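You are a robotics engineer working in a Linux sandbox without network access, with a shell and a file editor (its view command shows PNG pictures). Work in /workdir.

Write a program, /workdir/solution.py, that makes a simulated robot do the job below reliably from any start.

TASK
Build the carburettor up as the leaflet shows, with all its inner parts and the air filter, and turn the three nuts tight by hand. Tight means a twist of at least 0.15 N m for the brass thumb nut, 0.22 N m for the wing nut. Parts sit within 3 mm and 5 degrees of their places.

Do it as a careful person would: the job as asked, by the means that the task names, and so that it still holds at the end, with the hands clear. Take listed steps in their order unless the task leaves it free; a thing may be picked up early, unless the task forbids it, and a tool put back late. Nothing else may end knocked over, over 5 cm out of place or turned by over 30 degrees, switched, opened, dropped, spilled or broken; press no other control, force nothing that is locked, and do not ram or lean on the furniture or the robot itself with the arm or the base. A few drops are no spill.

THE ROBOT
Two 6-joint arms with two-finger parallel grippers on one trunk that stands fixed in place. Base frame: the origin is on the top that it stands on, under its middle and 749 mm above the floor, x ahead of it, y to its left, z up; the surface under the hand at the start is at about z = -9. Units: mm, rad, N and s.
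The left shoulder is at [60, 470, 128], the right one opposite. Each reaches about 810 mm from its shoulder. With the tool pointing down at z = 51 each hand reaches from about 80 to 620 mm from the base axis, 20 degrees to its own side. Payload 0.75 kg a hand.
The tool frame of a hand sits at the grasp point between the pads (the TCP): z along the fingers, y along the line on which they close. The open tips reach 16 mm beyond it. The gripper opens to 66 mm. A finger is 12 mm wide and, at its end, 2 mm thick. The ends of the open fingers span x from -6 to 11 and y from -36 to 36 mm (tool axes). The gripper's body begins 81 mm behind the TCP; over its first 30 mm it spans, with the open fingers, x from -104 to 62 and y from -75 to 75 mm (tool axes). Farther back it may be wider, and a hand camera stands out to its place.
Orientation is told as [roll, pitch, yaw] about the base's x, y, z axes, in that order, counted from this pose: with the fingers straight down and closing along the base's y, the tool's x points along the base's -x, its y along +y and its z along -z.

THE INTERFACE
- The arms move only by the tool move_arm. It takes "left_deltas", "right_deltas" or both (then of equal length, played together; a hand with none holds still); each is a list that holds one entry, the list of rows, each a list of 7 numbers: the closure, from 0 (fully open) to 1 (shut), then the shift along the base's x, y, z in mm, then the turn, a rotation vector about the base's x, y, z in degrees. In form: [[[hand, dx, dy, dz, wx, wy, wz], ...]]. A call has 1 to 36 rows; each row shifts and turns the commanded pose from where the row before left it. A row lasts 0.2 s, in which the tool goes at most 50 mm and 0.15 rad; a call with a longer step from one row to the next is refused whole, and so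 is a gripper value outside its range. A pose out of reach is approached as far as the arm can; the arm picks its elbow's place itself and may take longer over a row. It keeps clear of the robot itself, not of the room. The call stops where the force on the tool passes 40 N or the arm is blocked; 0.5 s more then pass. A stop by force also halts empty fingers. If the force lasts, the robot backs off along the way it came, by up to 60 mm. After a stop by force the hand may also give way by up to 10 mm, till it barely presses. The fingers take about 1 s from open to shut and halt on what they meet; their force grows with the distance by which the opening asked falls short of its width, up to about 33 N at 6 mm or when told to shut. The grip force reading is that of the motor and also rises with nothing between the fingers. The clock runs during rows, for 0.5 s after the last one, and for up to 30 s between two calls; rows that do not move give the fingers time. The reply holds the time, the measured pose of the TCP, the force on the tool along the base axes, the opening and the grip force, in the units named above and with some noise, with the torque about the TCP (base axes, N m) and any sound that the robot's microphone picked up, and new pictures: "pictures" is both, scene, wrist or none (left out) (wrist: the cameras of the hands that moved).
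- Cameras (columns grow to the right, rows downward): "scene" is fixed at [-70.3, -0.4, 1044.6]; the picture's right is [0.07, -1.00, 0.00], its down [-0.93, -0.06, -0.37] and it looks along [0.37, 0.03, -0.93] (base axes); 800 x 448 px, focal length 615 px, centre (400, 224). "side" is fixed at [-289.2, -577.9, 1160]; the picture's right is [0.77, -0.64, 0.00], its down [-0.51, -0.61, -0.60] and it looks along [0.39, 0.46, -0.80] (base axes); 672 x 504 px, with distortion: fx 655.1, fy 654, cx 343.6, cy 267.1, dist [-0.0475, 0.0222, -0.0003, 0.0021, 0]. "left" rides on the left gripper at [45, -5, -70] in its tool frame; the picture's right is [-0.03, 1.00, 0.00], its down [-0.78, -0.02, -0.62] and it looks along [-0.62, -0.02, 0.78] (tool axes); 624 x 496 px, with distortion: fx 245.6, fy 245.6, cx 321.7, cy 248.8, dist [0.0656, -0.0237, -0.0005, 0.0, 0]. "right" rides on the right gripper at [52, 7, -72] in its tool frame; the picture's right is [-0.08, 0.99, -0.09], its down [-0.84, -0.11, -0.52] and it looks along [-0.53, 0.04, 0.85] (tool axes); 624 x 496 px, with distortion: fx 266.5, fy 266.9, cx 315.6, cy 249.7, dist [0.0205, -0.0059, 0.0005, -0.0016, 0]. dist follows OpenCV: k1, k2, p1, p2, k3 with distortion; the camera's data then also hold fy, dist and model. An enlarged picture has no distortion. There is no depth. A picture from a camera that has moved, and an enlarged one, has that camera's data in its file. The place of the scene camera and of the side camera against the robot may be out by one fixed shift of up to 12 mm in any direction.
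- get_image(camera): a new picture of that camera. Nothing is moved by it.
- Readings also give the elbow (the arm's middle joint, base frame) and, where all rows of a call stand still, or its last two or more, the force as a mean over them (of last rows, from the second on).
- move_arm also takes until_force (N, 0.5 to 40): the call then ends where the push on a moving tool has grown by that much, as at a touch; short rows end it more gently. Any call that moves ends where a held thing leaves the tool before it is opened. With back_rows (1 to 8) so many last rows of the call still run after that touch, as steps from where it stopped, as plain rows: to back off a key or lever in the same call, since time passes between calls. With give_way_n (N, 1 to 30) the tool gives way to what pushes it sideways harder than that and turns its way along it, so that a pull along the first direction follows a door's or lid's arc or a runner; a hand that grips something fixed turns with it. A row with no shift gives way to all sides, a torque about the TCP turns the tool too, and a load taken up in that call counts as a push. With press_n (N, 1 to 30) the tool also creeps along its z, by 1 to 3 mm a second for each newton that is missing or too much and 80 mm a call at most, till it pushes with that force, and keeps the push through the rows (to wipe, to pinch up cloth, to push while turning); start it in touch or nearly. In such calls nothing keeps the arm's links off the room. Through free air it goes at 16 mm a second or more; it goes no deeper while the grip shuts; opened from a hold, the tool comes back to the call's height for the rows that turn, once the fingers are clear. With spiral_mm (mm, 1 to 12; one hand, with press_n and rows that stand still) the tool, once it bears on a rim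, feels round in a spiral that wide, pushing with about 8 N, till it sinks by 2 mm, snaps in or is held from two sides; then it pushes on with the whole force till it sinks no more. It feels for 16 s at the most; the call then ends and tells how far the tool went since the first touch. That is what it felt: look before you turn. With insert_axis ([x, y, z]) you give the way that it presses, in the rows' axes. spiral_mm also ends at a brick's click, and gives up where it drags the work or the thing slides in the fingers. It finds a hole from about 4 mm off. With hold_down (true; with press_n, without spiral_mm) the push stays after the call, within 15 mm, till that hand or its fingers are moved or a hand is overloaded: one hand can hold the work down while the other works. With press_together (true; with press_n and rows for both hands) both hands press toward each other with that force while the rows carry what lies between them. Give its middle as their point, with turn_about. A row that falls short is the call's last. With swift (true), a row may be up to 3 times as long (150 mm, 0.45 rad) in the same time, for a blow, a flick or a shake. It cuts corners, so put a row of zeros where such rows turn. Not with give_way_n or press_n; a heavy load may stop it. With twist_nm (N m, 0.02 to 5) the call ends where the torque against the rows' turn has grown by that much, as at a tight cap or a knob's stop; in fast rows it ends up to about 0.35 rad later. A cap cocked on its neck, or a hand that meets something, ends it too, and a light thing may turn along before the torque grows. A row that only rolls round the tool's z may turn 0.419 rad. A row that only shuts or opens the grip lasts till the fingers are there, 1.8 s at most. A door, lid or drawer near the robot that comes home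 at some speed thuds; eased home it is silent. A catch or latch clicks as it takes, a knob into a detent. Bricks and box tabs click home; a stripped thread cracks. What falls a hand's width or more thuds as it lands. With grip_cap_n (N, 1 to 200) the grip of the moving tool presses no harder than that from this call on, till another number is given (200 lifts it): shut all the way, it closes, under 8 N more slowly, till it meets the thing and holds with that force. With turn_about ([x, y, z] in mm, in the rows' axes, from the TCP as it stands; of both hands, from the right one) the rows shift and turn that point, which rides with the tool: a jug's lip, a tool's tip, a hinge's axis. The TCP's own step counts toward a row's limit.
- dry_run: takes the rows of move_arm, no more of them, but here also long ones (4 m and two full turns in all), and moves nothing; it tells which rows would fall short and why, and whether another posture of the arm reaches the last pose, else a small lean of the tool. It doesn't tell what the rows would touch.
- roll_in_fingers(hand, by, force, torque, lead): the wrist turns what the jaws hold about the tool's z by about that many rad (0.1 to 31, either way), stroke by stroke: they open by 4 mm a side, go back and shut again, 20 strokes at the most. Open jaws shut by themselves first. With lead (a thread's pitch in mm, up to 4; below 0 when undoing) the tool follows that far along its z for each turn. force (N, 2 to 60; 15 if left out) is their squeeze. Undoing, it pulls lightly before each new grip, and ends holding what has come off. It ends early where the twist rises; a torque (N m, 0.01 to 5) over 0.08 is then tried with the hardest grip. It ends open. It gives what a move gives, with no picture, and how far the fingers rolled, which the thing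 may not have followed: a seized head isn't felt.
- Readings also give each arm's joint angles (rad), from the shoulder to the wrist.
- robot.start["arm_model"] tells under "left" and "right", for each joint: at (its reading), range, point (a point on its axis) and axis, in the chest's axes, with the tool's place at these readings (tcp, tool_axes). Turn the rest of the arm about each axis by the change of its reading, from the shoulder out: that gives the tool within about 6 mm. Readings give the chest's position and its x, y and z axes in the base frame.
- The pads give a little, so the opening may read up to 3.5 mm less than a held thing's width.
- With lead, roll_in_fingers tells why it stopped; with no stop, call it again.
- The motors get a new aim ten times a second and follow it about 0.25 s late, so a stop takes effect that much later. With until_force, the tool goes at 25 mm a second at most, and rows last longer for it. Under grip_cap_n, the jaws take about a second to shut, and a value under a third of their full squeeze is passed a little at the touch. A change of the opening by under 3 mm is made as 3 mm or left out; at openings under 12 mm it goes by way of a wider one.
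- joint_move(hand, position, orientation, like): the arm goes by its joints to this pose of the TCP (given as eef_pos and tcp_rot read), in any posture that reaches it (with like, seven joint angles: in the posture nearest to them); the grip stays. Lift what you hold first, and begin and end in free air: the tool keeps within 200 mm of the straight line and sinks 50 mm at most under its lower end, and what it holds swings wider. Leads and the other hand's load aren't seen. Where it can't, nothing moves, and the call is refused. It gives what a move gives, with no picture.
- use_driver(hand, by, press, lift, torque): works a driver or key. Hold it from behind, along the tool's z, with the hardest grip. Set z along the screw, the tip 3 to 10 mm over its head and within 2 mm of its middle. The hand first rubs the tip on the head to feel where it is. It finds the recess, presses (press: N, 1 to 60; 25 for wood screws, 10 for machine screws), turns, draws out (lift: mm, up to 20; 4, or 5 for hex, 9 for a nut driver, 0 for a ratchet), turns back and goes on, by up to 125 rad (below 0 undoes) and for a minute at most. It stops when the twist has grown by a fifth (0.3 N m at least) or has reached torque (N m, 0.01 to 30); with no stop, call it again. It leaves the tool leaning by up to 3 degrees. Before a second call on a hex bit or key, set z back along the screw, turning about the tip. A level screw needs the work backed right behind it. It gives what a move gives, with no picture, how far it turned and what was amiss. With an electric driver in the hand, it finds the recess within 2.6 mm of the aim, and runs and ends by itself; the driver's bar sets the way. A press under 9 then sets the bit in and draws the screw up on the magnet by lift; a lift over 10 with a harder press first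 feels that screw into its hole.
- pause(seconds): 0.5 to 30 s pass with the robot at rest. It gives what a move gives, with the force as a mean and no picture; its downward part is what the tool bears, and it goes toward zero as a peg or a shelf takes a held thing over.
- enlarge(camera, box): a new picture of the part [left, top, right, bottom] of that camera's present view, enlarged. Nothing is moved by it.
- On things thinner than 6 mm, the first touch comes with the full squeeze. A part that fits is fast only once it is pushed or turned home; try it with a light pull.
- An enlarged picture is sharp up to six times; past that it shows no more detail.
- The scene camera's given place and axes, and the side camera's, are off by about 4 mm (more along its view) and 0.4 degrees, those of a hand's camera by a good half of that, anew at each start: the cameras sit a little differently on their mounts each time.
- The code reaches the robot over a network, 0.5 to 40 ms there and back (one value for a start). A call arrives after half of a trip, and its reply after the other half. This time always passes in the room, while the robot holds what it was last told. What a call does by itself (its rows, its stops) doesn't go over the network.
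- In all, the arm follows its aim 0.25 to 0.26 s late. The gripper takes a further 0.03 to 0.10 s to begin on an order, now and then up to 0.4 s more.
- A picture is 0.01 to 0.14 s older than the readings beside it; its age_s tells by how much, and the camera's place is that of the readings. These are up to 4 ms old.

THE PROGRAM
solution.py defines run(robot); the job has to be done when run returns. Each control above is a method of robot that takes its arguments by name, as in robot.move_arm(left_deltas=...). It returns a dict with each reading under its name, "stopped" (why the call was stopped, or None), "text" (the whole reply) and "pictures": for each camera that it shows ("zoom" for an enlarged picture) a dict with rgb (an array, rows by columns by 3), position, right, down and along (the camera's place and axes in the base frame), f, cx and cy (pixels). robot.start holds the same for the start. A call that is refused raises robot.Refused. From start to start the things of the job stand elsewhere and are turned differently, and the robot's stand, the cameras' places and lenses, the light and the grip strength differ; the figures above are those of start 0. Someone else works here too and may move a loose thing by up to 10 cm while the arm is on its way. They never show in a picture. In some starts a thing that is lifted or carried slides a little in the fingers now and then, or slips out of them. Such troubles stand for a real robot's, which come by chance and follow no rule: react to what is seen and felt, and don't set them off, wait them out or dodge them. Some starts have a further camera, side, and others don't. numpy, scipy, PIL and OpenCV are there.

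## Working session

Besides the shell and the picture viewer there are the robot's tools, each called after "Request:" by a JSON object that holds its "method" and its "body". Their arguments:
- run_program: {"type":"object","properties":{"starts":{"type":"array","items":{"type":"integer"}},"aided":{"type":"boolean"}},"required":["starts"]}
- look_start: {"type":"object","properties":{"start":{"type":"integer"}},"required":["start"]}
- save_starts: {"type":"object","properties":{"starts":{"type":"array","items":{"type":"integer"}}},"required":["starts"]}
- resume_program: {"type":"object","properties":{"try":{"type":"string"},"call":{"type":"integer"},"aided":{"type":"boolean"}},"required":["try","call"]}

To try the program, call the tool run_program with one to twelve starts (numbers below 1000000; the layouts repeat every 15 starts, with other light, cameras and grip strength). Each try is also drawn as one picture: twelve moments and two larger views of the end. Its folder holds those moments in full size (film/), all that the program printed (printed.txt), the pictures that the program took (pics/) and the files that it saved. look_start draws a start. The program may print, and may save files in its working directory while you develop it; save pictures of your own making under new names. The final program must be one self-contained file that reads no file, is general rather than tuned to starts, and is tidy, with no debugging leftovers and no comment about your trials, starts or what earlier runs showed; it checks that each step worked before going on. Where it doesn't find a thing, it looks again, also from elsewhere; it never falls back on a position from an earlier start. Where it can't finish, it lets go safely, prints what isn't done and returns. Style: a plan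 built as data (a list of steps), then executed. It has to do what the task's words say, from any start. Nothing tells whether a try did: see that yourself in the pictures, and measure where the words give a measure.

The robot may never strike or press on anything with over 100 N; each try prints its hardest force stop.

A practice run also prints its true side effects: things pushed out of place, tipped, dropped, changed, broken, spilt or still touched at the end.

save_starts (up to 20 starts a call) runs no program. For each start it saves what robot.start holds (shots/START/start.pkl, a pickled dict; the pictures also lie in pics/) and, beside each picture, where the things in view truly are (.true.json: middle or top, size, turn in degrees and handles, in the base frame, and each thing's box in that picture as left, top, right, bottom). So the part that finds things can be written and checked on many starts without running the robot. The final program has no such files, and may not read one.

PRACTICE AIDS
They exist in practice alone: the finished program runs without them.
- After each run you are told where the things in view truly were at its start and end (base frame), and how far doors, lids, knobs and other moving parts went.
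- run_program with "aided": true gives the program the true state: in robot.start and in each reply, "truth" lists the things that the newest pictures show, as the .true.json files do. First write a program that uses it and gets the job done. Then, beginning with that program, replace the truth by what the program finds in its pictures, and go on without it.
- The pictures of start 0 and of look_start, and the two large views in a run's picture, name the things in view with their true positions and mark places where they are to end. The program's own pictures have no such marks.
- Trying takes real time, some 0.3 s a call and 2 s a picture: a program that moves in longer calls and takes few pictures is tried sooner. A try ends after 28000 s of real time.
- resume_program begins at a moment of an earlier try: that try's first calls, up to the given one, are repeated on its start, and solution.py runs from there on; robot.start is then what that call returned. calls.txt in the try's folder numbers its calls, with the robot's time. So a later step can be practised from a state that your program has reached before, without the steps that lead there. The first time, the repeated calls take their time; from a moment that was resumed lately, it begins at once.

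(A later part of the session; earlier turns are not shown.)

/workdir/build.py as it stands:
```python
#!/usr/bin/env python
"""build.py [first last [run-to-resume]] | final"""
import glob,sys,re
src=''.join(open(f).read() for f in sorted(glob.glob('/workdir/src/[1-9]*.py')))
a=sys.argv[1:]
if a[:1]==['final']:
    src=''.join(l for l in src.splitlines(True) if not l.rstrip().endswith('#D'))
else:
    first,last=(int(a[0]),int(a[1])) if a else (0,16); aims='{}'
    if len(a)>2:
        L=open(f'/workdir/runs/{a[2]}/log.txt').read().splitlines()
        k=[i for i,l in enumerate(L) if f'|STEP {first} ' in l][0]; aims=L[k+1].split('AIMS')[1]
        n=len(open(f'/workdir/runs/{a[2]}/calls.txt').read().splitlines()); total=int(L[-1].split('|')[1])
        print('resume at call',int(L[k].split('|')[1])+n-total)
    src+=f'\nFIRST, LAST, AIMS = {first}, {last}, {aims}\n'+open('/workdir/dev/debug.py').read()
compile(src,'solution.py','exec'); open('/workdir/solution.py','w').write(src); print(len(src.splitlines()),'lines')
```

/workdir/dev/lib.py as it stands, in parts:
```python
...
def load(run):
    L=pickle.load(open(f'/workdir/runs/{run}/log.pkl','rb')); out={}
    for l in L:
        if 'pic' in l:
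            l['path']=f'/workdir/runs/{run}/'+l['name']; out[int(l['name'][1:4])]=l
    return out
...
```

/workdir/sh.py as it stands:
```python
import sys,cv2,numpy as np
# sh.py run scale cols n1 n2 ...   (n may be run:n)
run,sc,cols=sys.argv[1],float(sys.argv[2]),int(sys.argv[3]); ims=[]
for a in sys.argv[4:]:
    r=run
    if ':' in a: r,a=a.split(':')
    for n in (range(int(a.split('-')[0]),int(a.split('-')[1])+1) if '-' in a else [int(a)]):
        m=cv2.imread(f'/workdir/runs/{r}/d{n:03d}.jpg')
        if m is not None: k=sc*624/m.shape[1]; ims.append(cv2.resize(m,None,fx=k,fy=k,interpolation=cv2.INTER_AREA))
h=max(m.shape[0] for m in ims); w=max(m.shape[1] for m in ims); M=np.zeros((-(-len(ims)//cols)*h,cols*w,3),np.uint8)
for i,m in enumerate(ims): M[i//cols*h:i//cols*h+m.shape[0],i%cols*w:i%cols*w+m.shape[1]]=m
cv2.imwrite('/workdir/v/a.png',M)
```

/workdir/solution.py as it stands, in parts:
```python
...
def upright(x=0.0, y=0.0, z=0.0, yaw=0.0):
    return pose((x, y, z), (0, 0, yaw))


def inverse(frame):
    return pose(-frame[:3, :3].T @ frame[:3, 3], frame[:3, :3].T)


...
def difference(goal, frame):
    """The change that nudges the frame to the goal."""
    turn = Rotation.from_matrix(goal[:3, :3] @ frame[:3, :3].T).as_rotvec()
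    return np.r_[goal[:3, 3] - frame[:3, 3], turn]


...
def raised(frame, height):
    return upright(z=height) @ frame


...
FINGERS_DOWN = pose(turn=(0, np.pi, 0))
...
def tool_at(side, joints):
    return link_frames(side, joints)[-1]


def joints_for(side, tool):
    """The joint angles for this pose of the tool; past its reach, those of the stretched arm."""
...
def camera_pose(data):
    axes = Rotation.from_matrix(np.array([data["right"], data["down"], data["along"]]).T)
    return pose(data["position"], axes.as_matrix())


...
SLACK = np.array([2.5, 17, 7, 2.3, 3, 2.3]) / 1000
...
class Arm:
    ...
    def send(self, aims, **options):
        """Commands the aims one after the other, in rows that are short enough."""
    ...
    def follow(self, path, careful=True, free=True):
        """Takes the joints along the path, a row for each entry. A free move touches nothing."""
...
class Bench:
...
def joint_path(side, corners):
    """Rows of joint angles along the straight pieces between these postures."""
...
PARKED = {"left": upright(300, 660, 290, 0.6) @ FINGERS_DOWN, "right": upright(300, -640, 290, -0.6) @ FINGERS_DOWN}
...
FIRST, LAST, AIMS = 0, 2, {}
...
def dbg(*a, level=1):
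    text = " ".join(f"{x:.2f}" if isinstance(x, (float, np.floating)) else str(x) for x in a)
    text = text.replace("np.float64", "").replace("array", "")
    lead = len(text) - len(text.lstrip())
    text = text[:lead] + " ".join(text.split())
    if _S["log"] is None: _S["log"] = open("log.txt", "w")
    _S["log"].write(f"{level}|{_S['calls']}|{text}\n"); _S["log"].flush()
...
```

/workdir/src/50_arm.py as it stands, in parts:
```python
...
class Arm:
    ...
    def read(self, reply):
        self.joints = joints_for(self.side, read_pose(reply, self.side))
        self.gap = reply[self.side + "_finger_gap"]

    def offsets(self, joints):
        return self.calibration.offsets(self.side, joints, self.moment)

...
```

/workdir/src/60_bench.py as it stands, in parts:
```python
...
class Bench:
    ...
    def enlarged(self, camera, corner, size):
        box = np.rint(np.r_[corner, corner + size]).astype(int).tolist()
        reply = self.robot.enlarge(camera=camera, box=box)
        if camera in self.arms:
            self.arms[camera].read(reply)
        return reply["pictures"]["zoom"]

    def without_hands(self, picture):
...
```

Request:
{"method": "run_program", "body": {"starts": [0,22], "aided": true}}

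```text
start 0: the program ran to its end; ended at 25 s after 27 calls; force stops 0; side effects: none; picture: runs/008_start0/film.png
truly, at the start (base frame, mm): brass emulsion tube middle [250.0, 320.0, 13.0], turned -96.0 degrees; brass emulsion tube middle [246.0, 284.0, 13.0], turned -96.0 degrees; pump spring middle [242.0, 246.0, 3.0], turned -96.0 degrees; pump plunger middle [239.0, 209.0, 5.0], turned -96.0 degrees; fuel strainer middle [256.0, 412.0, 9.0], turned -95.0 degrees; grey choke tube middle [326.0, 205.0, 6.0], turned -94.0 degrees; grey choke tube middle [323.0, 267.0, 6.0], turned -100.0 degrees; booster venturi middle [333.0, 342.0, -2.0], turned -91.0 degrees; booster venturi middle [368.0, 430.0, -2.0], turned -94.0 degrees; brass float middle [421.0, 176.0, 6.0], turned -69.0 degrees; green gasket middle [228.0, -121.0, 2.0], turned -96.0 degrees; top cover middle [166.0, -316.0, 28.0], turned -118.0 degrees; filter element middle [445.0, 308.0, 10.0], turned -109.0 degrees; filter lid middle [408.0, -123.0, -1.0], turned -79.0 degrees; brass thumb nut middle [423.0, -258.0, 0.0], turned -90.0 degrees; brass thumb nut middle [378.0, -329.0, 0.0], turned -124.0 degrees
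truly, at the end (base frame, mm): brass emulsion tube middle [250.0, 320.0, 13.0], turned -96.0 degrees; brass emulsion tube middle [246.0, 284.0, 13.0], turned -96.0 degrees; pump spring middle [242.0, 246.0, 3.0], turned -96.0 degrees; pump plunger middle [239.0, 209.0, 5.0], turned -96.0 degrees; fuel strainer middle [256.0, 412.0, 9.0], turned -95.0 degrees; grey choke tube middle [326.0, 205.0, 6.0], turned -94.0 degrees; grey choke tube middle [323.0, 267.0, 6.0], turned -100.0 degrees; booster venturi middle [333.0, 342.0, -2.0], turned -91.0 degrees; booster venturi middle [368.0, 430.0, -2.0], turned -94.0 degrees; brass float middle [421.0, 176.0, 6.0], turned -69.0 degrees; green gasket middle [228.0, -121.0, 2.0], turned -96.0 degrees; top cover middle [166.0, -316.0, 28.0], turned -118.0 degrees; filter element middle [445.0, 308.0, 10.0], turned -109.0 degrees; filter lid middle [408.0, -123.0, -1.0], turned -79.0 degrees; brass thumb nut middle [423.0, -258.0, 0.0], turned -90.0 degrees; brass thumb nut middle [378.0, -329.0, 0.0], turned -124.0 degrees
camera_frame(camera)))
                                      ~~~~~~~~~~~~~^^^^^^^^^^^^^^^^^^^^^^
  File "solution.py", line 1084, in enlarged
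    self.arms[camera].read(reply)
    ~~~~~~~~~~~~~~~~~~~~~~^^^^^^^
  File "solution.py", line 906, in read
    self.joints = joints_for(self.side, read_pose(reply, self.side))
                                        ~~~~~~~~~^^^^^^^^^^^^^^^^^^
  File "solution.py", line 140, in read_pose
    turn = Rotation.from_euler("xyz", reading[side + "_tcp_rot"]).as_matrix()
                                      ~~~~~~~^^^^^^^^^^^^^^^^^^^
KeyError: 'left_tcp_rot'

start 22: the program ran to its end; ended at 22 s after 27 calls; force stops 0; side effects: none; picture: runs/008_start22/film.png
truly, at the start (base frame, mm): brass emulsion tube middle [289.0, 335.0, 15.0], turned -97.0 degrees; brass emulsion tube middle [285.0, 302.0, 15.0], turned -97.0 degrees; pump spring middle [281.0, 267.0, 5.0], turned -97.0 degrees; pump plunger middle [276.0, 231.0, 7.0], turned -97.0 degrees; fuel strainer middle [237.0, 419.0, 11.0], turned -133.0 degrees; grey choke tube middle [324.0, 218.0, 8.0], turned -94.0 degrees; grey choke tube middle [336.0, 281.0, 8.0], turned -105.0 degrees; booster venturi middle [402.0, 302.0, 1.0], turned -102.0 degrees; booster venturi middle [469.0, 328.0, 1.0], turned -132.0 degrees; brass float middle [489.0, 99.0, 8.0], turned -110.0 degrees; green gasket middle [258.0, -102.0, 5.0], turned -97.0 degrees; top cover middle [228.0, -317.0, 29.0], turned -113.0 degrees; filter element middle [515.0, 222.0, 11.0], turned -103.0 degrees; filter lid middle [468.0, -75.0, 2.0], turned -78.0 degrees; brass thumb nut middle [469.0, -206.0, 3.0], turned -61.0 degrees; brass thumb nut middle [360.0, -208.0, 3.0], turned -121.0 degrees
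truly, at the end (base frame, mm): brass emulsion tube middle [289.0, 335.0, 15.0], turned -97.0 degrees; brass emulsion tube middle [285.0, 302.0, 15.0], turned -97.0 degrees; pump spring middle [281.0, 267.0, 5.0], turned -97.0 degrees; pump plunger middle [276.0, 231.0, 7.0], turned -97.0 degrees; fuel strainer middle [237.0, 419.0, 11.0], turned -133.0 degrees; grey choke tube middle [324.0, 218.0, 8.0], turned -94.0 degrees; grey choke tube middle [336.0, 281.0, 8.0], turned -105.0 degrees; booster venturi middle [402.0, 302.0, 1.0], turned -102.0 degrees; booster venturi middle [469.0, 328.0, 1.0], turned -132.0 degrees; brass float middle [489.0, 99.0, 8.0], turned -110.0 degrees; green gasket middle [258.0, -102.0, 5.0], turned -97.0 degrees; top cover middle [228.0, -317.0, 29.0], turned -113.0 degrees; filter element middle [515.0, 222.0, 11.0], turned -103.0 degrees; filter lid middle [468.0, -75.0, 2.0], turned -78.0 degrees; brass thumb nut middle [469.0, -206.0, 3.0], turned -61.0 degrees; brass thumb nut middle [360.0, -208.0, 3.0], turned -121.0 degrees
camera_frame(camera)))
                                      ~~~~~~~~~~~~~^^^^^^^^^^^^^^^^^^^^^^
  File "solution.py", line 1084, in enlarged
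    self.arms[camera].read(reply)
    ~~~~~~~~~~~~~~~~~~~~~~^^^^^^^
  File "solution.py", line 906, in read
    self.joints = joints_for(self.side, read_pose(reply, self.side))
                                        ~~~~~~~~~^^^^^^^^^^^^^^^^^^
  File "solution.py", line 140, in read_pose
    turn = Rotation.from_euler("xyz", reading[side + "_tcp_rot"]).as_matrix()
                                      ~~~~~~~^^^^^^^^^^^^^^^^^^^
KeyError: 'left_tcp_rot'
```

```bash
cd /workdir; python - <<'E'
s=open('src/60_bench.py').read()
s=s.replace('''        reply = self.robot.enlarge(camera=camera, box=box)
        if camera in self.arms:
            self.arms[camera].read(reply)
        return reply["pictures"]["zoom"]
''','''        data = self.robot.enlarge(camera=camera, box=box)["pictures"]["zoom"]
        if camera in self.arms:
            self.arms[camera].read_camera(data)
        return data
''')
open('src/60_bench.py','w').write(s)
s=open('src/50_arm.py').read()
s=s.replace('''    def offsets(self, joints):''','''    def read_camera(self, data):
        """A picture's camera data are a second reading of the arm's posture."""
        joints = joints_for(self.side, camera_pose(data) @ inverse(self.calibration.mounts[self.side]))
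        dbg("    cam-read", difference(tool_at(self.side, joints), tool_at(self.side, self.joints))[:3], level=3)  #D
        self.joints = (self.joints + joints) / 2

    def offsets(self, joints):''')
open('src/50_arm.py','w').write(s)
E
./build.py 0 2; ./lg 008_start0 3; python -m pyflakes solution.py 2>&1 | head
```

```text
1694 lines
1|    reply l F [-4.1, -4.2, -3.7] T [-0.11, 0.19, 0.07] gap 66.00 0.10
1|   follow l 13 miss [ 0.4 0.3 -4.6] q [ -6.29 -10.54 -4.72 9.89 -2.5 -2.4 ] way [ 1. 1. -1. -1. -1. 1.] slack [ 2.5 17. 7. 2.3 3. 2.3]
2|    reply r F [7.6, -4.1, 5.3] T [0.07, 0.16, -0.02] gap 66.00 0.00
2|   follow r 23 miss [ 0.28 -2.53 6.2 ] q [ 18.31 -14.49 35.52 -18. -28.58 12.41] way [-1. -1. 1. -1. -1. -1.] slack [ 2.5 17. 7. 2.3 3. 2.3]
22|body 0.69 [276.02 58.51 83.19] -95.77
23|  pic 1 scene body 0.86 [-4.53 -0.92 12.67 -0.08 0.11 -0.22]
24|  pic 2 side body 0.82 [-12.92 -19.5 5.26 -0.18 0.43 0.42]
24|leaflet [((270.0), (-240.0), (200.0)), ((260.0), (-240.0), (210.0))]
25|    reply l F [-4.1, -4.9, -3.6] T [-0.13, 0.17, 0.04] gap 66.00 0.10
25|  travel left [251.36 110.58 224.99] spare 10.27 rows 21
26|    reply l F [1.3, -1.4, 4.5] T [0.21, 0.16, 0.02] gap 66.00 0.00
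26|   follow l 21 miss [-1.16 -0.58 0.91] q [ 2.47 0.24 2.77 1.56 -3.01 -5.29] way [-1. 1. 1. 1. -1. -1.] slack [ 2.5 17. 7. 2.3 3. 2.3]
27|CRASH olution.py", line 1111, in look_at_body picture, (solid, body) = self.look(camera, point, radius), self.assembly ~~~~~~~~~^^^^^^^^^^^^^^^^^^^^^^^ File "solution.py", line 1099, in look return self.without_hands(Picture(self.enlarged(camera, corner, si
27|END t=25 cpu=11
python3.13: No module named pyflakes
```

Request:
{"method": "run_program", "body": {"starts": [0], "aided": true}}

```text
start 0: the program ran to its end; ended at 216 s after 178 calls; force stops 0; side effects: none; picture: runs/009_start0/film.png
truly, at the start (base frame, mm): brass emulsion tube middle [250.0, 320.0, 13.0], turned -96.0 degrees; brass emulsion tube middle [246.0, 284.0, 13.0], turned -96.0 degrees; pump spring middle [242.0, 246.0, 3.0], turned -96.0 degrees; pump plunger middle [239.0, 209.0, 5.0], turned -96.0 degrees; fuel strainer middle [256.0, 412.0, 9.0], turned -95.0 degrees; grey choke tube middle [326.0, 205.0, 6.0], turned -94.0 degrees; grey choke tube middle [323.0, 267.0, 6.0], turned -100.0 degrees; booster venturi middle [333.0, 342.0, -2.0], turned -91.0 degrees; booster venturi middle [368.0, 430.0, -2.0], turned -94.0 degrees; brass float middle [421.0, 176.0, 6.0], turned -69.0 degrees; green gasket middle [228.0, -121.0, 2.0], turned -96.0 degrees; top cover middle [166.0, -316.0, 28.0], turned -118.0 degrees; filter element middle [445.0, 308.0, 10.0], turned -109.0 degrees; filter lid middle [408.0, -123.0, -1.0], turned -79.0 degrees; brass thumb nut middle [423.0, -258.0, 0.0], turned -90.0 degrees; brass thumb nut middle [378.0, -329.0, 0.0], turned -124.0 degrees
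truly, at the end (base frame, mm): brass emulsion tube middle [250.0, 320.0, 13.0], turned -96.0 degrees; brass emulsion tube middle [246.0, 284.0, 13.0], turned -96.0 degrees; pump spring middle [242.0, 246.0, 3.0], turned -96.0 degrees; pump plunger middle [239.0, 209.0, 5.0], turned -96.0 degrees; fuel strainer middle [256.0, 412.0, 9.0], turned -95.0 degrees; grey choke tube middle [250.0, 39.0, 51.0], turned -110.0 degrees; grey choke tube middle [254.0, 85.0, 51.0], turned -140.0 degrees; booster venturi middle [333.0, 342.0, -2.0], turned -91.0 degrees; booster venturi middle [251.0, 39.0, 69.0], turned -95.0 degrees; brass float middle [421.0, 176.0, 6.0], turned -69.0 degrees; green gasket middle [228.0, -121.0, 2.0], turned -96.0 degrees; top cover middle [166.0, -316.0, 28.0], turned -118.0 degrees; filter element middle [445.0, 308.0, 10.0], turned -109.0 degrees; filter lid middle [408.0, -123.0, -1.0], turned -79.0 degrees; brass thumb nut middle [423.0, -258.0, 0.0], turned -90.0 degrees; brass thumb nut middle [378.0, -329.0, 0.0], turned -124.0 degrees
```

```bash
cd /workdir; ./lg 009_start0 2 | grep -v follow
```

```text
22|body 0.69 [276.02 58.51 83.19] -95.77
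23|  pic 1 scene body 0.86 [-4.53 -0.92 12.67 -0.08 0.11 -0.22]
24|  pic 2 side body 0.81 [-12.86 -19.41 5.12 -0.18 0.4 0.42]
24|leaflet [((270.0), (-240.0), (200.0)), ((260.0), (-240.0), (210.0))]
25|  travel left [251.19 110.57 224.84] spare 10.26 rows 21
27|  pic 3 left body 0.86 [ 3.25 10.33 -14.01 2.06 -0.99 -0.95]
28|  pic 4 fingers 0.70 [-2.38 -0.19 0.01]
28|  travel left [282.22 54.23 188.57] spare 14.96 rows 5
30|  pic 5 left body 0.84 [ 0.16 -0.69 0.32 0.13 -0.12 0.01]
31|  pic 6 fingers 0.74 [-0.06 0.04 0.07]
31|  travel left [286.53 58.73 176.9 ] spare 23.01 rows 13
33|  pic 7 left body 0.82 [-0.41 -0.44 -0.27 -0.28 0.05 -0.02]
33|  travel left [278.02 54.89 176.29] spare 23.06 rows 23
35|  pic 8 left body 0.91 [ 0.17 -0.3 -0.23 0.09 -0.57 0.08]
35|  travel left [230.93 78.79 175.86] spare 10.33 rows 18
37|  pic 9 left body 0.88 [ 0.44 -0.85 0.43 -0.25 -0.15 0.25]
37|  travel left [300. 660. 290.] spare 10.17 rows 23
39|  travel right [258.6 2.83 211.21] spare 10.00 rows 25
41|  pic 10 right body 0.47 [-15.57 -2.63 2.46 -0.36 0.38 -3.53]
42|  pic 11 fingers 0.70 [-2.07 -4.21 1.81]
42|  travel right [270.35 39.66 181.82] spare 12.10 rows 4
44|  pic 12 right body 0.79 [ 2.03 -2.28 -1.58 1.57 5.56 0.45]
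45|  pic 13 fingers 0.70 [-0.11 -0.23 0.22]
45|  travel right [269.42 50.07 172.8 ] spare 23.12 rows 12
47|  pic 14 right body 0.91 [ 3.38 -2.42 -2.38 2.12 5.33 1.6 ]
47|  travel right [278.33 46.39 172.8 ] spare 23.11 rows 22
49|  pic 15 right body 0.59 [ 2.21 -3.3 -2.72 1.15 2.05 1.19]
49|  travel right [294.12 5.2 171.94] spare 10.01 rows 18
51|  pic 16 right body 0.30 [ 9.63 6.57 -1.83 0.49 1.12 -0.52]
51|  travel right [ 300. -640. 290.] spare 10.05 rows 25
52|calibrated [277.56 57.15 63.22] -96.03 scale 99.20 level -6.22 12 [ 0.16 -0.06 0.15 -1.85 -1.09 -0.41] [-1.91 0.71 -0.21 1.05 -0.96 -5.31]
52|leaflet [((275.0), (-245.0), (205.0)), ((275.0), (-255.0), (205.0))]
52|filter element [((0.71), ([446., 305., 12.]))]
52|filter lid [((0.81), ([ 407., -127., 2.])), ((0.44), ([ 163., -318., -3.]))]
52|gasket [((0.84), ([ 228., -123., 6.]))]
52|top cover [((0.66), ([ 165., -318., 28.]))]
52|rack [((0.62), ([244., 261., -0.]))]
52|booster venturi [((0.65), ([369., 426., 1.])), ((0.63), ([334., 338., 1.]))]
52|choke tube [((0.73), ([327., 201., 8.])), ((0.66), ([323., 263., 8.]))]
52|fuel strainer [((0.69), ([258., 408., 12.])), ((0.38), ([ 238., -286., 12.]))]
52|thumb nut [((0.79), ([ 421., -262., 3.])), ((0.77), ([ 375., -330., 3.])), ((0.34), ([442., 151., 3.]))]
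52|float [((0.73), ([419., 170., 11.])), ((0.31), ([233., 205., 9.]))]
52|wing nut [((0.55), ([173., 322., 3.])), ((0.33), ([327., 285., 3.]))]
52|  pic 17 stock
52|  pic 18 stock
52|STEP 0 choke tube t=72 cpu=35
52|  plan choke tube 4.31 left [-0.8 0.26 0.35 0.02 0.96 -0.02] tilt 0.94
52|  travel left [328.8 198.24 85.64] spare 10.15 rows 19
54|  pic 19 inspect choke tube 0.71 [-0.27 1.15 -0.23 -0.32 0.57 -0.34]
57|  pic 20 inspect choke tube 0.67 [-0.12 -0.23 -0.54 -0.06 0.15 -0.41]
61|  at grip left left [ 0.66 0.29 -0.17] then [-0.23 0.33 -1.47]
62|  shut 33.40 of 34.92
63|  watcher 4.08 [ 169.89 -177.5 153.68]
63|  travel right [ 169.89 -177.5 153.68] spare 10.19 rows 20
64|  travel left [251.52 34.05 134.58] spare 10.22 rows 10
68|  pic 21 left body 0.80 [-0.33 -0.16 -0.39 -0.11 0.22 -0.07]
69|  pic 22 right body 0.16 [-0.21 -0.56 -0.56 -0.08 0.08 -0.09]
69|  pic 23 load 0.72 [-0.38 0.22 -0.54 0.27 0. -0.1 ]
69|  line up [ 0.59 -1.55 -7.3 -0.94 0.19 0. ] support 0.72
72|  pic 24 left body 0.77 [-0.19 -0.2 -0.18 -0.04 0.18 -0.02]
73|  pic 25 right body 0.13 [ 2.54 -0.67 0.21 0.31 0.14 0.14]
73|  pic 26 load 0.74 [-0.1 0.03 0.1 -0.14 0.21 -0.04]
73|  line up [-1.12 -1.24 1.4 -0.1 0.15 0. ] support 0.74
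75|  pic 27 left body 0.80 [ 0. 0.03 -0.17 -0.05 0.14 -0. ]
76|  pic 28 right body 0.13 [ 1.14 -1.54 0.49 0.23 -0.13 -0.4 ]
76|  pic 29 load 0.75 [ 0.03 -0.06 -0.09 0.04 -0.05 -0.07]
76|  line up [-0.5 0.45 1.39 0.31 0.06 0. ] support 0.75
78|  pic 30 left body 0.80 [ 0.03 0.01 -0.09 -0.06 0.12 -0.01]
79|  pic 31 right body 0.14 [-0.3 -0.45 -0.82 0.01 0.25 0.06]
79|  pic 32 load 0.75 [ 0.02 -0.02 0.04 -0.08 -0.06 -0.07]
79|  line up [-0.34 0.47 1.39 0.38 0.12 0. ] support 0.75
81|  pic 33 left body 0.80 [ 0.01 0.04 -0.11 -0.06 0.05 -0.02]
82|  pic 34 right body 0.14 [-0.82 -1.57 1.3 -0.23 -0.43 -0.12]
82|  pic 35 load 0.71 [ 0.01 -0.07 -0.09 -0.02 0.16 -0.04]
82|  line up [ 0.4 -0.83 2.96 0.13 -0.13 0. ] support 0.71
84|  pic 36 left body 0.80 [-0.05 0.01 -0.11 -0.08 0.04 -0.05]
85|  pic 37 right body 0.14 [-0.75 -0.94 1.07 -0.04 -0.33 -0.02]
85|  pic 38 load 0.73 [ 0.06 -0.01 -0.02 0.02 -0.08 -0.04]
85|  line up [ 0.49 -0.78 2.97 0.15 -0.15 0. ] support 0.73
87|  pic 39 left body 0.81 [-0.08 0. 0.02 -0. 0.06 -0.04]
88|  pic 40 right body 0.14 [-2.2 -0.42 0.27 0.25 -0.06 0.37]
88|  pic 41 load 0.74 [-0.03 0.03 0.09 -0.16 -0. -0.06]
88|  line up [-0.58 1.64 2.84 0.88 0.1 0. ] support 0.74
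90|  pic 42 left body 0.80 [-0.16 0.09 -0.09 -0.03 0.05 -0.01]
91|  pic 43 right body 0.14 [-2.35 0.89 0.18 0.2 0. 0.44]
91|  pic 44 load 0.74 [ 0.01 0.06 -0.05 0.25 -0.01 -0.06]
91|  line up [-0.34 0.18 2.89 0.34 0.07 0. ] support 0.74
92|  down to 21.79 left [ 0.46 -0.83 -0.05 -0.26 -0.11 -0.04]
93|  down to 8.00 left [ 1. -1.21 0.21 -0.14 -0.16 0. ]
94|  pic 45 left body 0.93 [-0.2 0.1 0.13 -0.05 -0.06 -0.07]
95|  pic 46 right body 0.16 [-0.34 0.65 -0.82 -0.12 -0.06 0.1 ]
95|  pic 47 load 0.71 [ 0.35 -0.15 -0.21 -0.06 -0.46 0.01]
95|  before release [-0.28 -0.57 -7.45 0.31 0.42 0. ] 0.71
99|  pic 48 left body 0.81 [-0.03 -0.07 -0.02 -0.06 -0.09 -0.08]
100|  pic 49 right body 0.17 [ 2.57 -1.16 -0.18 0.28 0.16 -0.03]
100|  pic 50 seat 0.75 [-0.14 1.21 1.28 0.18 0.7 0. ]
100|STEP 1 choke tube t=140 cpu=39
100|  plan choke tube 4.32 left [-0.66 0.15 0.51 -0.02 0.92 -0.12] tilt 1.17
100|  travel left [326.38 261.02 86.22] spare 1.28 rows 11
102|  pic 51 inspect choke tube 0.73 [ 1.4 2.59 -1.22 0.51 -1.28 -0.45]
105|  pic 52 inspect choke tube 0.70 [-0.34 -0.2 -0.05 -0.03 0.01 0.32]
109|  at grip left left [ 1.24 0.59 -0.42] then [-0.95 0.66 -0.8 ]
110|  shut 33.40 of 34.95
111|  watcher 4.17 [ 178.6 -133.47 153.55]
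111|  travel right [ 178.6 -133.47 153.55] spare 10.22 rows 4
112|  travel left [255.19 80.21 135.14] spare 10.08 rows 10
116|  pic 53 left body 0.86 [ 0.01 0.31 0.29 0.17 -0.07 -0.02]
117|  pic 54 right body 0.15 [ 2.12 -0.31 0.48 0.14 0.12 -0.01]
117|  pic 55 load 0.74 [-0.55 0.29 -1.18 0.24 -0.01 -0.08]
117|  line up [ 0.58 -0.34 -7.68 -0.17 0.23 0. ] support 0.74
119|  pic 56 left body 0.83 [ 0.06 -0.02 -0.53 -0.53 0.25 -0.13]
120|  pic 57 right body 0.16 [ 2.5 -1.49 -0.84 0.11 0.04 -0.29]
120|  pic 58 load 0.70 [-0.13 0.09 0.6 0.8 -0.5 -0.08]
120|  line up [ 0.43 -0.44 0.33 -0.94 0.17 0. ] support 0.70
122|  pic 59 left body 0.84 [-0.16 -0.04 0.36 0.18 -0.04 -0.05]
123|  pic 60 right body 0.14 [ 1.16 -0.17 -1.48 0.18 -0.13 0.22]
123|  pic 61 load 0.71 [-0.05 -0.03 -0.53 -0.89 0.81 0.01]
123|  line up [-0.52 -0.49 2.07 -0.2 -0.48 0. ] support 0.71
125|  pic 62 left body 0.85 [-0.23 0.03 0.3 0.14 -0.04 0.01]
126|  pic 63 right body 0.16 [ 2.98 -2.78 -0.33 -0.17 0.24 -0.12]
126|  pic 64 load 0.69 [ 0.07 -0.06 -0.03 0.03 -0.1 -0.03]
126|  line up [-0.47 0.77 2. 0.15 -0.46 0. ] support 0.69
128|  pic 65 left body 0.82 [ 0.15 -0.08 -0.44 -0.54 0.25 -0.18]
129|  pic 66 right body 0.15 [ 2.3 -1.48 -0.65 -0.1 0.07 -0.22]
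129|  pic 67 load 0.68 [-0.19 0.08 0.64 0.73 -0.43 -0.08]
129|  line up [ 0.2 -0.28 2.33 -0.8 -0.12 0. ] support 0.68
130|  down to 21.82 left [-0.27 0.19 -0.51 0.03 -0.09 -0.07]
131|  down to 6.00 left [ 0.18 0.3 -0.98 0.12 0.29 0.44]
132|  pic 68 left body 0.82 [-0.19 0.02 -0.15 -0.1 0. -0.1 ]
133|  pic 69 right body 0.14 [ 3.34 -1.35 -1.06 -0.01 0.07 -0.09]
133|  pic 70 load 0.69 [-0.02 -0.11 -0.27 -0.81 0.52 -0.01]
133|  before release [ 0.22 0.4 -6.84 0.17 -0.29 0. ] 0.69
137|  pic 71 left body 0.75 [ 0.12 0.21 -0.12 0.21 0.05 0.06]
138|  pic 72 right body 0.16 [-1.49 0.86 -0.28 -0.7 0.14 0.21]
138|  pic 73 seat 0.74 [-0.5 0.66 1.65 0.48 0.72 0. ]
138|STEP 2 booster venturi t=176 cpu=42
138|  plan booster venturi 0.11 left [-0.14 0.11 0.63 -0.02 0.83 0.44] tilt 0.78
138|  travel left [372.11 424.92 71.72] spare 10.21 rows 17
140|  pic 74 inspect booster venturi 0.74 [ 0.43 0.39 -2.7 1.33 0.43 -2.24]
143|  pic 75 inspect booster venturi 0.77 [-0.04 -0.01 -0.05 -0.08 0.14 -0.5 ]
147|  at grip left left [ 0.1 -0.61 -0.55] then [ 0.49 -0.07 -0.19]
148|  shut 33.80 of 35.02
149|  watcher 0.45 [ 175.92 -135.8 147.35]
149|  travel left [253.47 35.12 125.54] spare 10.01 rows 18
155|  pic 76 left body 0.69 [-0.14 -0.09 -0.14 -0.09 0.03 -0.15]
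156|  pic 77 right body 0.10 [ 3.22 -1.31 -0.95 0.13 -0.18 0.18]
156|  pic 78 load 0.73 [ 0.05 0.05 0.52 -0.03 -0.23 0.07]
156|  line up [ -0.2 -0.02 -10.53 0.04 0.16 -0.44] support 0.73
159|  pic 79 left body 0.74 [-0.39 -0.12 0.16 0.04 -0.06 -0.06]
160|  pic 80 right body 0.09 [ 2.08 0.06 -1.56 0.01 0.13 0.16]
160|  pic 81 load 0.71 [ 0.19 0.07 -0.24 -0.07 0.03 -0.16]
160|  line up [ 0.77 -0.77 1.17 -0.12 -0.37 -0.02] support 0.71
162|  pic 82 left body 0.73 [ 0.01 -0.06 0.1 0.02 -0.06 -0.04]
163|  pic 83 right body 0.10 [ 1.86 -2.42 -0.47 0.03 0.39 -0.13]
163|  pic 84 load 0.69 [-0.1 -0.11 0.02 -0.37 0.13 0.16]
163|  line up [-0.72 0.52 2.46 0.45 -0.16 0.12] support 0.69
165|  pic 85 left body 0.72 [-0.14 0.12 -0.12 -0. -0.09 -0.03]
166|  pic 86 right body 0.10 [ 2.12 -1.92 -0.46 0.11 -0.06 0.15]
166|  pic 87 load 0.71 [-0.01 -0.01 0.06 0.17 0.12 -0.16]
166|  line up [-0.39 -0.68 2.4 0.11 -0.38 0.26] support 0.71
168|  pic 88 left body 0.73 [-0.07 -0.02 -0.01 0.02 -0.05 -0. ]
169|  pic 89 right body 0.10 [ 1.52 0.73 1.18 -0.13 0.14 0.3 ]
169|  pic 90 load 0.72 [-0.01 0.05 -0.02 -0.01 -0.11 0.05]
169|  line up [-0.16 -0.01 2.92 0.21 -0.46 0.06] support 0.72
170|  down to 0.97 left [ 0.47 -0.31 0.03 0.06 -0.11 -0.24]
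171|  down to 0.00 left [-0.7 0.71 -0.94 0.26 -0.03 0.16]
172|  pic 91 left body 0.73 [-0.03 -0.18 0.2 0.05 0.04 -0.01]
173|  pic 92 right body 0.12 [ 2.31 1.09 0.86 0.01 -0.1 0.12]
173|  pic 93 load 0.67 [-0.04 0.08 0.02 0.08 -0.1 0.08]
173|  before release [-0.57 0.54 -0.75 0.37 -0.31 0.1 ] 0.67
177|  pic 94 left body 0.64 [ 0.15 0.06 -0.13 0.09 -0.06 0.01]
178|  pic 95 right body 0.14 [ 1.28 -2.72 0.01 0.01 -0.13 -0.06]
178|  pic 96 seat 0.71 [ 0.9 -0.56 0.6 -0.14 -0.83 0.4 ]
178|STEP 3 booster venturi t=216 cpu=46
178|END t=216 cpu=46
```

```bash
cd /workdir; ./lg 009_start0 3 0 0 | grep -E "follow|cam-read|line up" | sed 's/slack.*//' | sed -n '9,48p'; python sh.py 009_start0 .5 4 10 16 23 22 50 78 96 20
```

```text
63|   follow l 5 miss [ 0.32 0.08 -0.24] q [ 0.07 -0.28 -0.56 -1.85 1.89 -1.14] way [-0. -1. -1. 0. 1. 0.] 
64|   follow r 20 miss [-2.62 -5.63 5.78] q [ 12.6 35.34 -6.96 -37.47 -20.09 59.06] way [ 1. -1. 1. -1. -1. 1.] 
65|   follow l 10 miss [-0.23 -0.36 -2.53] q [-1.04 -3.03 -3.58 4.27 5.49 3.4 ] way [-1. 1. 1. -1. -1. -1.] 
66|   follow l 4 miss [ 0.06 -0.47 -0.22] q [ 3.27 -4.66 6.6 -7.17 -6.13 3.83] way [-1. 1. 1. 1. -1. 1.] 
67|   follow l 2 miss [-0.63 0.71 -2.01] q [ 0.19 -1.72 -4.1 1.07 0.96 -0.52] way [-0. 0. 0. 0. 1. -1.] 
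68|    cam-read [ 0.23 -0.21 -0.08]
69|    cam-read [-0.26 -0.04 0. ]
69|  line up [ 0.59 -1.55 -7.3 -0.94 0.19 0. ] support 0.72
70|   follow l 2 miss [-0.56 -0.04 -0.44] q [ 2. -0.41 -0.9 -2.15 0.24 3.59] way [ 1. 0. 1. -1. -1. 1.] 
71|   follow l 2 miss [ 0.83 0.87 -0.82] q [-1.75 -1.03 -1.16 -1.42 -0.61 -5.37] way [ 0. 0. 0. 1. -1. 1.] 
72|    cam-read [ 0.25 0.11 -0.27]
73|    cam-read [-0.13 -0.02 0. ]
73|  line up [-1.12 -1.24 1.4 -0.1 0.15 0. ] support 0.74
74|   follow l 2 miss [ 0.43 -0.32 0.18] q [-0.8 0.34 0.1 0.56 2.17 -0.5 ] way [ 0. 0. 0. -1. -1. 1.] 
75|    cam-read [ 0.28 0.26 -0.28]
76|    cam-read [-0.06 -0.01 0. ]
76|  line up [-0.5 0.45 1.39 0.31 0.06 0. ] support 0.75
77|   follow l 2 miss [ 0.28 -0.51 0.14] q [-0.22 -0.48 1.3 0.28 1.21 -1.24] way [ 0. 0. 0. -1. 1. 0.] 
78|    cam-read [ 0.16 0.26 -0.29]
79|    cam-read [-0.03 -0. 0. ]
79|  line up [-0.34 0.47 1.39 0.38 0.12 0. ] support 0.75
80|   follow l 1 miss [-0.39 0.87 -1.45] q [ 0.13 -0.05 -4.93 -0.26 1.9 -0.62] way [ 0. 0. 0. -1. 1. 0.] 
81|    cam-read [ 0.09 -0.12 -0.12]
82|    cam-read [-0.02 -0. 0. ]
82|  line up [ 0.4 -0.83 2.96 0.13 -0.13 0. ] support 0.71
83|   follow l 2 miss [-0.45 0.77 0.07] q [-0.87 0.16 -0.01 2.7 -4.42 -2.12] way [ 0. 0. 0. -0. -1. 0.] 
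84|    cam-read [ 0.1 -0.17 -0.13]
85|    cam-read [-0.01 -0. 0. ]
85|  line up [ 0.49 -0.78 2.97 0.15 -0.15 0. ] support 0.73
86|   follow l 2 miss [ 0.34 -1.36 -0.03] q [-0.04 -0.86 1.34 1.26 5.22 -0.84] way [ 0. 0. 0. 1. -1. 0.] 
87|    cam-read [ 0.29 -0.13 0.19]
88|    cam-read [-0. -0. 0.]
88|  line up [-0.58 1.64 2.84 0.88 0.1 0. ] support 0.74
89|   follow l 2 miss [ 0.13 -0.12 -0. ] q [-0.22 0.14 -0.23 0.17 1.13 -0.97] way [0. 0. 0. 1. 1. 0.] 
90|    cam-read [ 0.14 -0.03 -0.25]
91|    cam-read [-0. -0. 0.]
91|  line up [-0.34 0.18 2.89 0.34 0.07 0. ] support 0.74
92|   follow l 3 miss [-0.45 0.83 0.07] q [ 0.25 -0.15 0.46 -0.14 -5.33 0.99] way [ 0. 1. 1. 0. -1. 0.] 
93|   follow l 5 miss [-0.85 1.28 -0.2 ] q [-0.12 2.62 -5.03 1.7 -0.9 -0.73] way [ 0. 1. 1. 0. -1. 1.] 
94|    cam-read [ 0.21 -0.18 -0.26]
```

View /workdir/v/a.png

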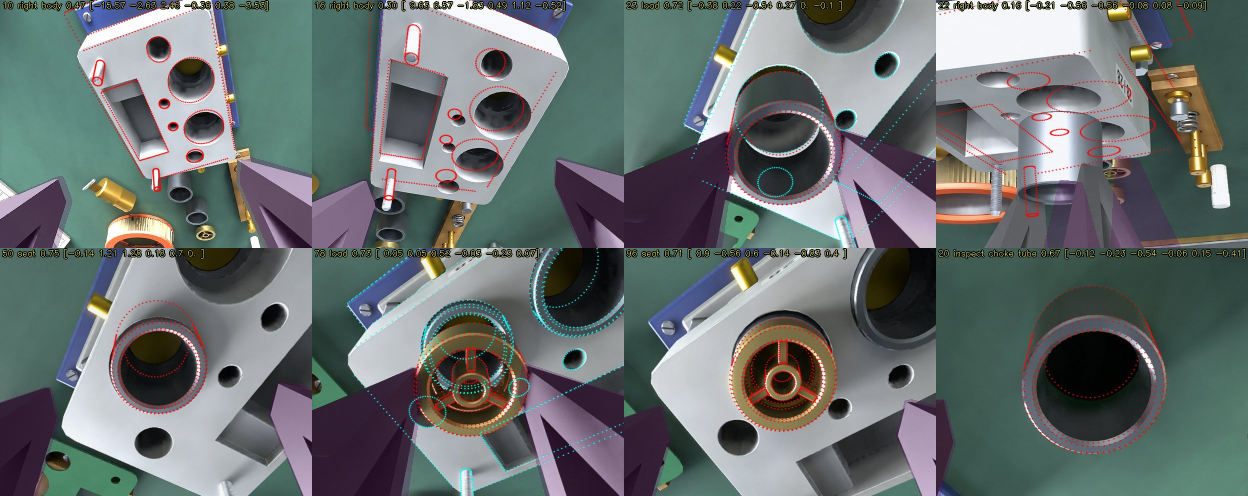

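```bash
cd /workdir; cat > exp.py <<'E'
#!/usr/bin/env python
import glob,sys
src=''.join(open(f).read() for f in sorted(glob.glob('/workdir/src/[1-9]*.py')))
src+=open(sys.argv[1]).read()+'\nFIRST, LAST, AIMS = 0, 16, {}\n'+open('/workdir/dev/debug.py').read()
compile(src,'solution.py','exec'); open('/workdir/solution.py','w').write(src)
E
chmod +x exp.py; cat > dev/e1.py <<'E'

def run(robot):
    import pickle
    b=Bench(robot); L=[]; rng=np.random.default_rng(0)
    r=b.arms["right"]; r.follow(joint_path("right",[r.joints,joints_for("right",PARKED["right"])]),careful=False)
    a=b.arms["left"]; T=upright(270,70,170,-1.1)@FINGERS_DOWN; q=joints_for("left",T)
    a.follow(joint_path("left",[a.joints,q]),careful=False)
    def go(tag,qs,rest=1):
        r=a.send([tool_at("left",x) for x in list(qs)+[qs[-1]]*rest])
        L.append((tag,qs[-1]-q,a.joints-q,np.array(r["left_joint angles"])))
    w=np.array([0,0,0,1,1,1.]); m=np.array([1,3,1.5,0,0,0])
    for tag,v in(("w",w),("m",m)):
        go(tag,[q-v*.02,q-v*.02,q-v*.015,q-v*.01,q-v*.005,q])
        for k in list(range(1,15))+list(range(13,-15,-1)): go(tag,[q+v*k*.001])
    down=np.sign(joints_for("left",raised(T,-5))-q+1e-6)
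    for tag,n in(("r1",1),("r3",3),("r6",6)):
        for k in range(10):
            t=q+rng.normal(0,.002,6)+SLACK*down; back=t-(2*SLACK+.012)*down
            go(tag,[back,back]+list(np.linspace(t-.012*down,t,n+1)))
    for tag,n in(("w1",1),("w3",3)):
        for k in range(10):
            u=t+rng.normal(0,.003,6)*w; back=u-(2*SLACK+.008)*down*w
            go(tag,[back,back]+list(np.linspace(u-.008*down*w,u,n+1)))
    for k in range(10):
        t=q+rng.normal(0,.002,6)
        go("d",[t+SLACK*s*(-1)**j for j,s in enumerate(np.linspace(2.4,.6,10))]+[t])
    pickle.dump(L,open("L.pkl","wb"))
E
./exp.py dev/e1.py
```

```text
(no output)
```

Request:
{"method": "run_program", "body": {"starts": [0], "aided": true}}

```text
start 0: the program ran to its end; ended at 210 s after 148 calls; force stops 0; side effects: none; picture: runs/010_start0/film.png
truly, at the start (base frame, mm): brass emulsion tube middle [250.0, 320.0, 13.0], turned -96.0 degrees; brass emulsion tube middle [246.0, 284.0, 13.0], turned -96.0 degrees; pump spring middle [242.0, 246.0, 3.0], turned -96.0 degrees; pump plunger middle [239.0, 209.0, 5.0], turned -96.0 degrees; fuel strainer middle [256.0, 412.0, 9.0], turned -95.0 degrees; grey choke tube middle [326.0, 205.0, 6.0], turned -94.0 degrees; grey choke tube middle [323.0, 267.0, 6.0], turned -100.0 degrees; booster venturi middle [333.0, 342.0, -2.0], turned -91.0 degrees; booster venturi middle [368.0, 430.0, -2.0], turned -94.0 degrees; brass float middle [421.0, 176.0, 6.0], turned -69.0 degrees; green gasket middle [228.0, -121.0, 2.0], turned -96.0 degrees; top cover middle [166.0, -316.0, 28.0], turned -118.0 degrees; filter element middle [445.0, 308.0, 10.0], turned -109.0 degrees; filter lid middle [408.0, -123.0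, -1.0], turned -79.0 degrees; brass thumb nut middle [423.0, -258.0, 0.0], turned -90.0 degrees; brass thumb nut middle [378.0, -329.0, 0.0], turned -124.0 degrees
truly, at the end (base frame, mm): brass emulsion tube middle [250.0, 320.0, 13.0], turned -96.0 degrees; brass emulsion tube middle [246.0, 284.0, 13.0], turned -96.0 degrees; pump spring middle [242.0, 246.0, 3.0], turned -96.0 degrees; pump plunger middle [239.0, 209.0, 5.0], turned -96.0 degrees; fuel strainer middle [256.0, 412.0, 9.0], turned -95.0 degrees; grey choke tube middle [326.0, 205.0, 6.0], turned -94.0 degrees; grey choke tube middle [323.0, 267.0, 6.0], turned -100.0 degrees; booster venturi middle [333.0, 342.0, -2.0], turned -91.0 degrees; booster venturi middle [368.0, 430.0, -2.0], turned -94.0 degrees; brass float middle [421.0, 176.0, 6.0], turned -69.0 degrees; green gasket middle [228.0, -121.0, 2.0], turned -96.0 degrees; top cover middle [166.0, -316.0, 28.0], turned -118.0 degrees; filter element middle [445.0, 308.0, 10.0], turned -109.0 degrees; filter lid middle [408.0, -123.0, -1.0], turned -79.0 degrees; brass thumb nut middle [423.0, -258.0, 0.0], turned -90.0 degrees; brass thumb nut middle [378.0, -329.0, 0.0], turned -124.0 degrees
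```

```bash
cd /workdir/dev; cat > t23.py <<'E'
from lib import *
L=pickle.load(open('../runs/010_start0/L.pkl','rb'))
T=upright(270,70,170,-1.1)@FINGERS_DOWN; q=joints_for("left",T)
np.set_printoptions(precision=1,linewidth=250)
for tag,js in(('w',(3,4,5)),('m',(0,1,2))):
    X=[l for l in L if l[0]==tag]
    for j in js:
        print(j,'cmd',' '.join('%3.0f'%(l[1][j]*1e3) for l in X)) if j not in(4,5) else 0
        k=[0,1,3,4,5,6][j]; r=np.array([l[3][k] for l in X]); p=np.array([l[2][j] for l in X]); r*=np.sign(np.corrcoef(r,p)[0,1]); r+=(p-r).mean()
        print(j,'got',' '.join('%3.0f'%(x*1e3) for x in r),' noise',(r-p).std()*1e3)
for tag in('r1','r3','r6','w1','w3','d'):
    X=[l for l in L if l[0]==tag]; E=np.array([l[1]-l[2] for l in X])*1e3
    D=np.array([difference(tool_at('left',q+l[1]),tool_at('left',q+l[2]))[:3] for l in X])
    print(tag,E.mean(0),E.std(0),np.round(D.std(0),2).tolist())
E
python t23.py
```

```text
3 cmd   0   1   2   3   4   5   6   7   8   9  10  11  12  13  14  13  12  11  10   9   8   7   6   5   4   3   2   1   0  -1  -2  -3  -4  -5  -6  -7  -8  -9 -10 -11 -12 -13 -14
3 got -12 -12 -10 -10  -3  -3  -3  -3  -3  -3  -3  -3  -3   3   3   3   3   3   3   3   3   3   3   0   0   0   0   0   0 -10 -10 -10 -10 -10 -10 -16 -16 -16 -16 -16 -19 -19 -19  noise 0.5628866790927547
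4 got  -3  -3   2   2   3   3   3   3   3   3   7   7   7   7   7   7   7   7   9   9   9   9   9   2   2   2   2   2   2   2   2   2   2   2   2  -3  -3  -3  -3  -3  -9  -9  -9  noise 1.006429886789791
5 got  -4  -3   3   3   6   6   6   8   8   8  15  15  15  17  17  17  17  17  17  17  17  17  17  11  11  10   8   8   8   4   4   4   4   4   4   1  -1  -1  -1  -1  -4  -4  -8  noise 0.772887751089606
0 cmd   0   1   2   3   4   5   6   7   8   9  10  11  12  13  14  13  12  11  10   9   8   7   6   5   4   3   2   1   0  -1  -2  -3  -4  -5  -6  -7  -8  -9 -10 -11 -12 -13 -14
0 got  -2  -2   0   0   1   1   5   5   5   7   8   8  10  10  12  14  14  14  14  14  12  12  10   8   8   7   7   5   5   3   1   0   0  -2  -2  -4  -6  -6  -6  -9  -9  -9  -9  noise 0.6350275034983928
1 cmd   0   3   6   9  12  15  18  21  24  27  30  33  36  39  42  39  36  33  30  27  24  21  18  15  12   9   6   3   0  -3  -6  -9 -12 -15 -18 -21 -24 -27 -30 -33 -36 -39 -42
1 got  -6  -1  -1   5   8   8  12  19  19  22  24  29  34  34  36  36  36  36  36  36  36  36  36  36  36  36  36  34  34  31  27  20  20  15  15  13  12   8   6   1   1  -6  -9  noise 0.6995127861243382
2 cmd   0   2   3   5   6   8   9  11  12  14  15  17  18  19  21  19  18  17  15  14  12  11   9   8   6   5   3   2   0  -2  -3  -5  -6  -8  -9 -11 -12 -14 -15 -17 -18 -20 -21
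2 got   2   2   7   7   7  11  12  12  16  16  18  18  19  21  25  25  25  25  25  25  23  23  21  21  21  14  14  14  12   7   7   7   4   4   2  -2  -2  -3  -5  -9 -10 -10 -12  noise 0.9787274360698356
r1 [ 0.   5.2 -1.2 10.1 -0.1 -2.2] [1.2 1.9 2.2 1.9 1.4 2.5] [0.26, 0.31, 0.64]
r3 [ 1.   5.5 -0.3 10.2 -0.1 -2.1] [1.5 1.4 3.  2.2 2.8 2.4] [0.34, 0.34, 0.37]
r6 [-2.4  6.4 -3.4 10.4  3.3 -5.3] [1.9 1.9 2.6 1.3 2.4 2.9] [0.68, 0.43, 0.4]
w1 [-6.   3.3 -6.3  7.2 -1.1 -8.9] [0.9 1.1 1.  1.9 3.2 2.3] [0.33, 0.66, 0.4]
w3 [ -8.4   2.2  -6.6   9.2  -2.5 -10.7] [0.5 0.6 1.  1.9 3.  2.2] [0.34, 0.54, 0.14]
d [ -8.7 -12.3  -9.5   6.8   2.  -16.4] [0.6 2.6 1.8 0.9 1.5 1.7] [0.33, 0.39, 1.28]
```

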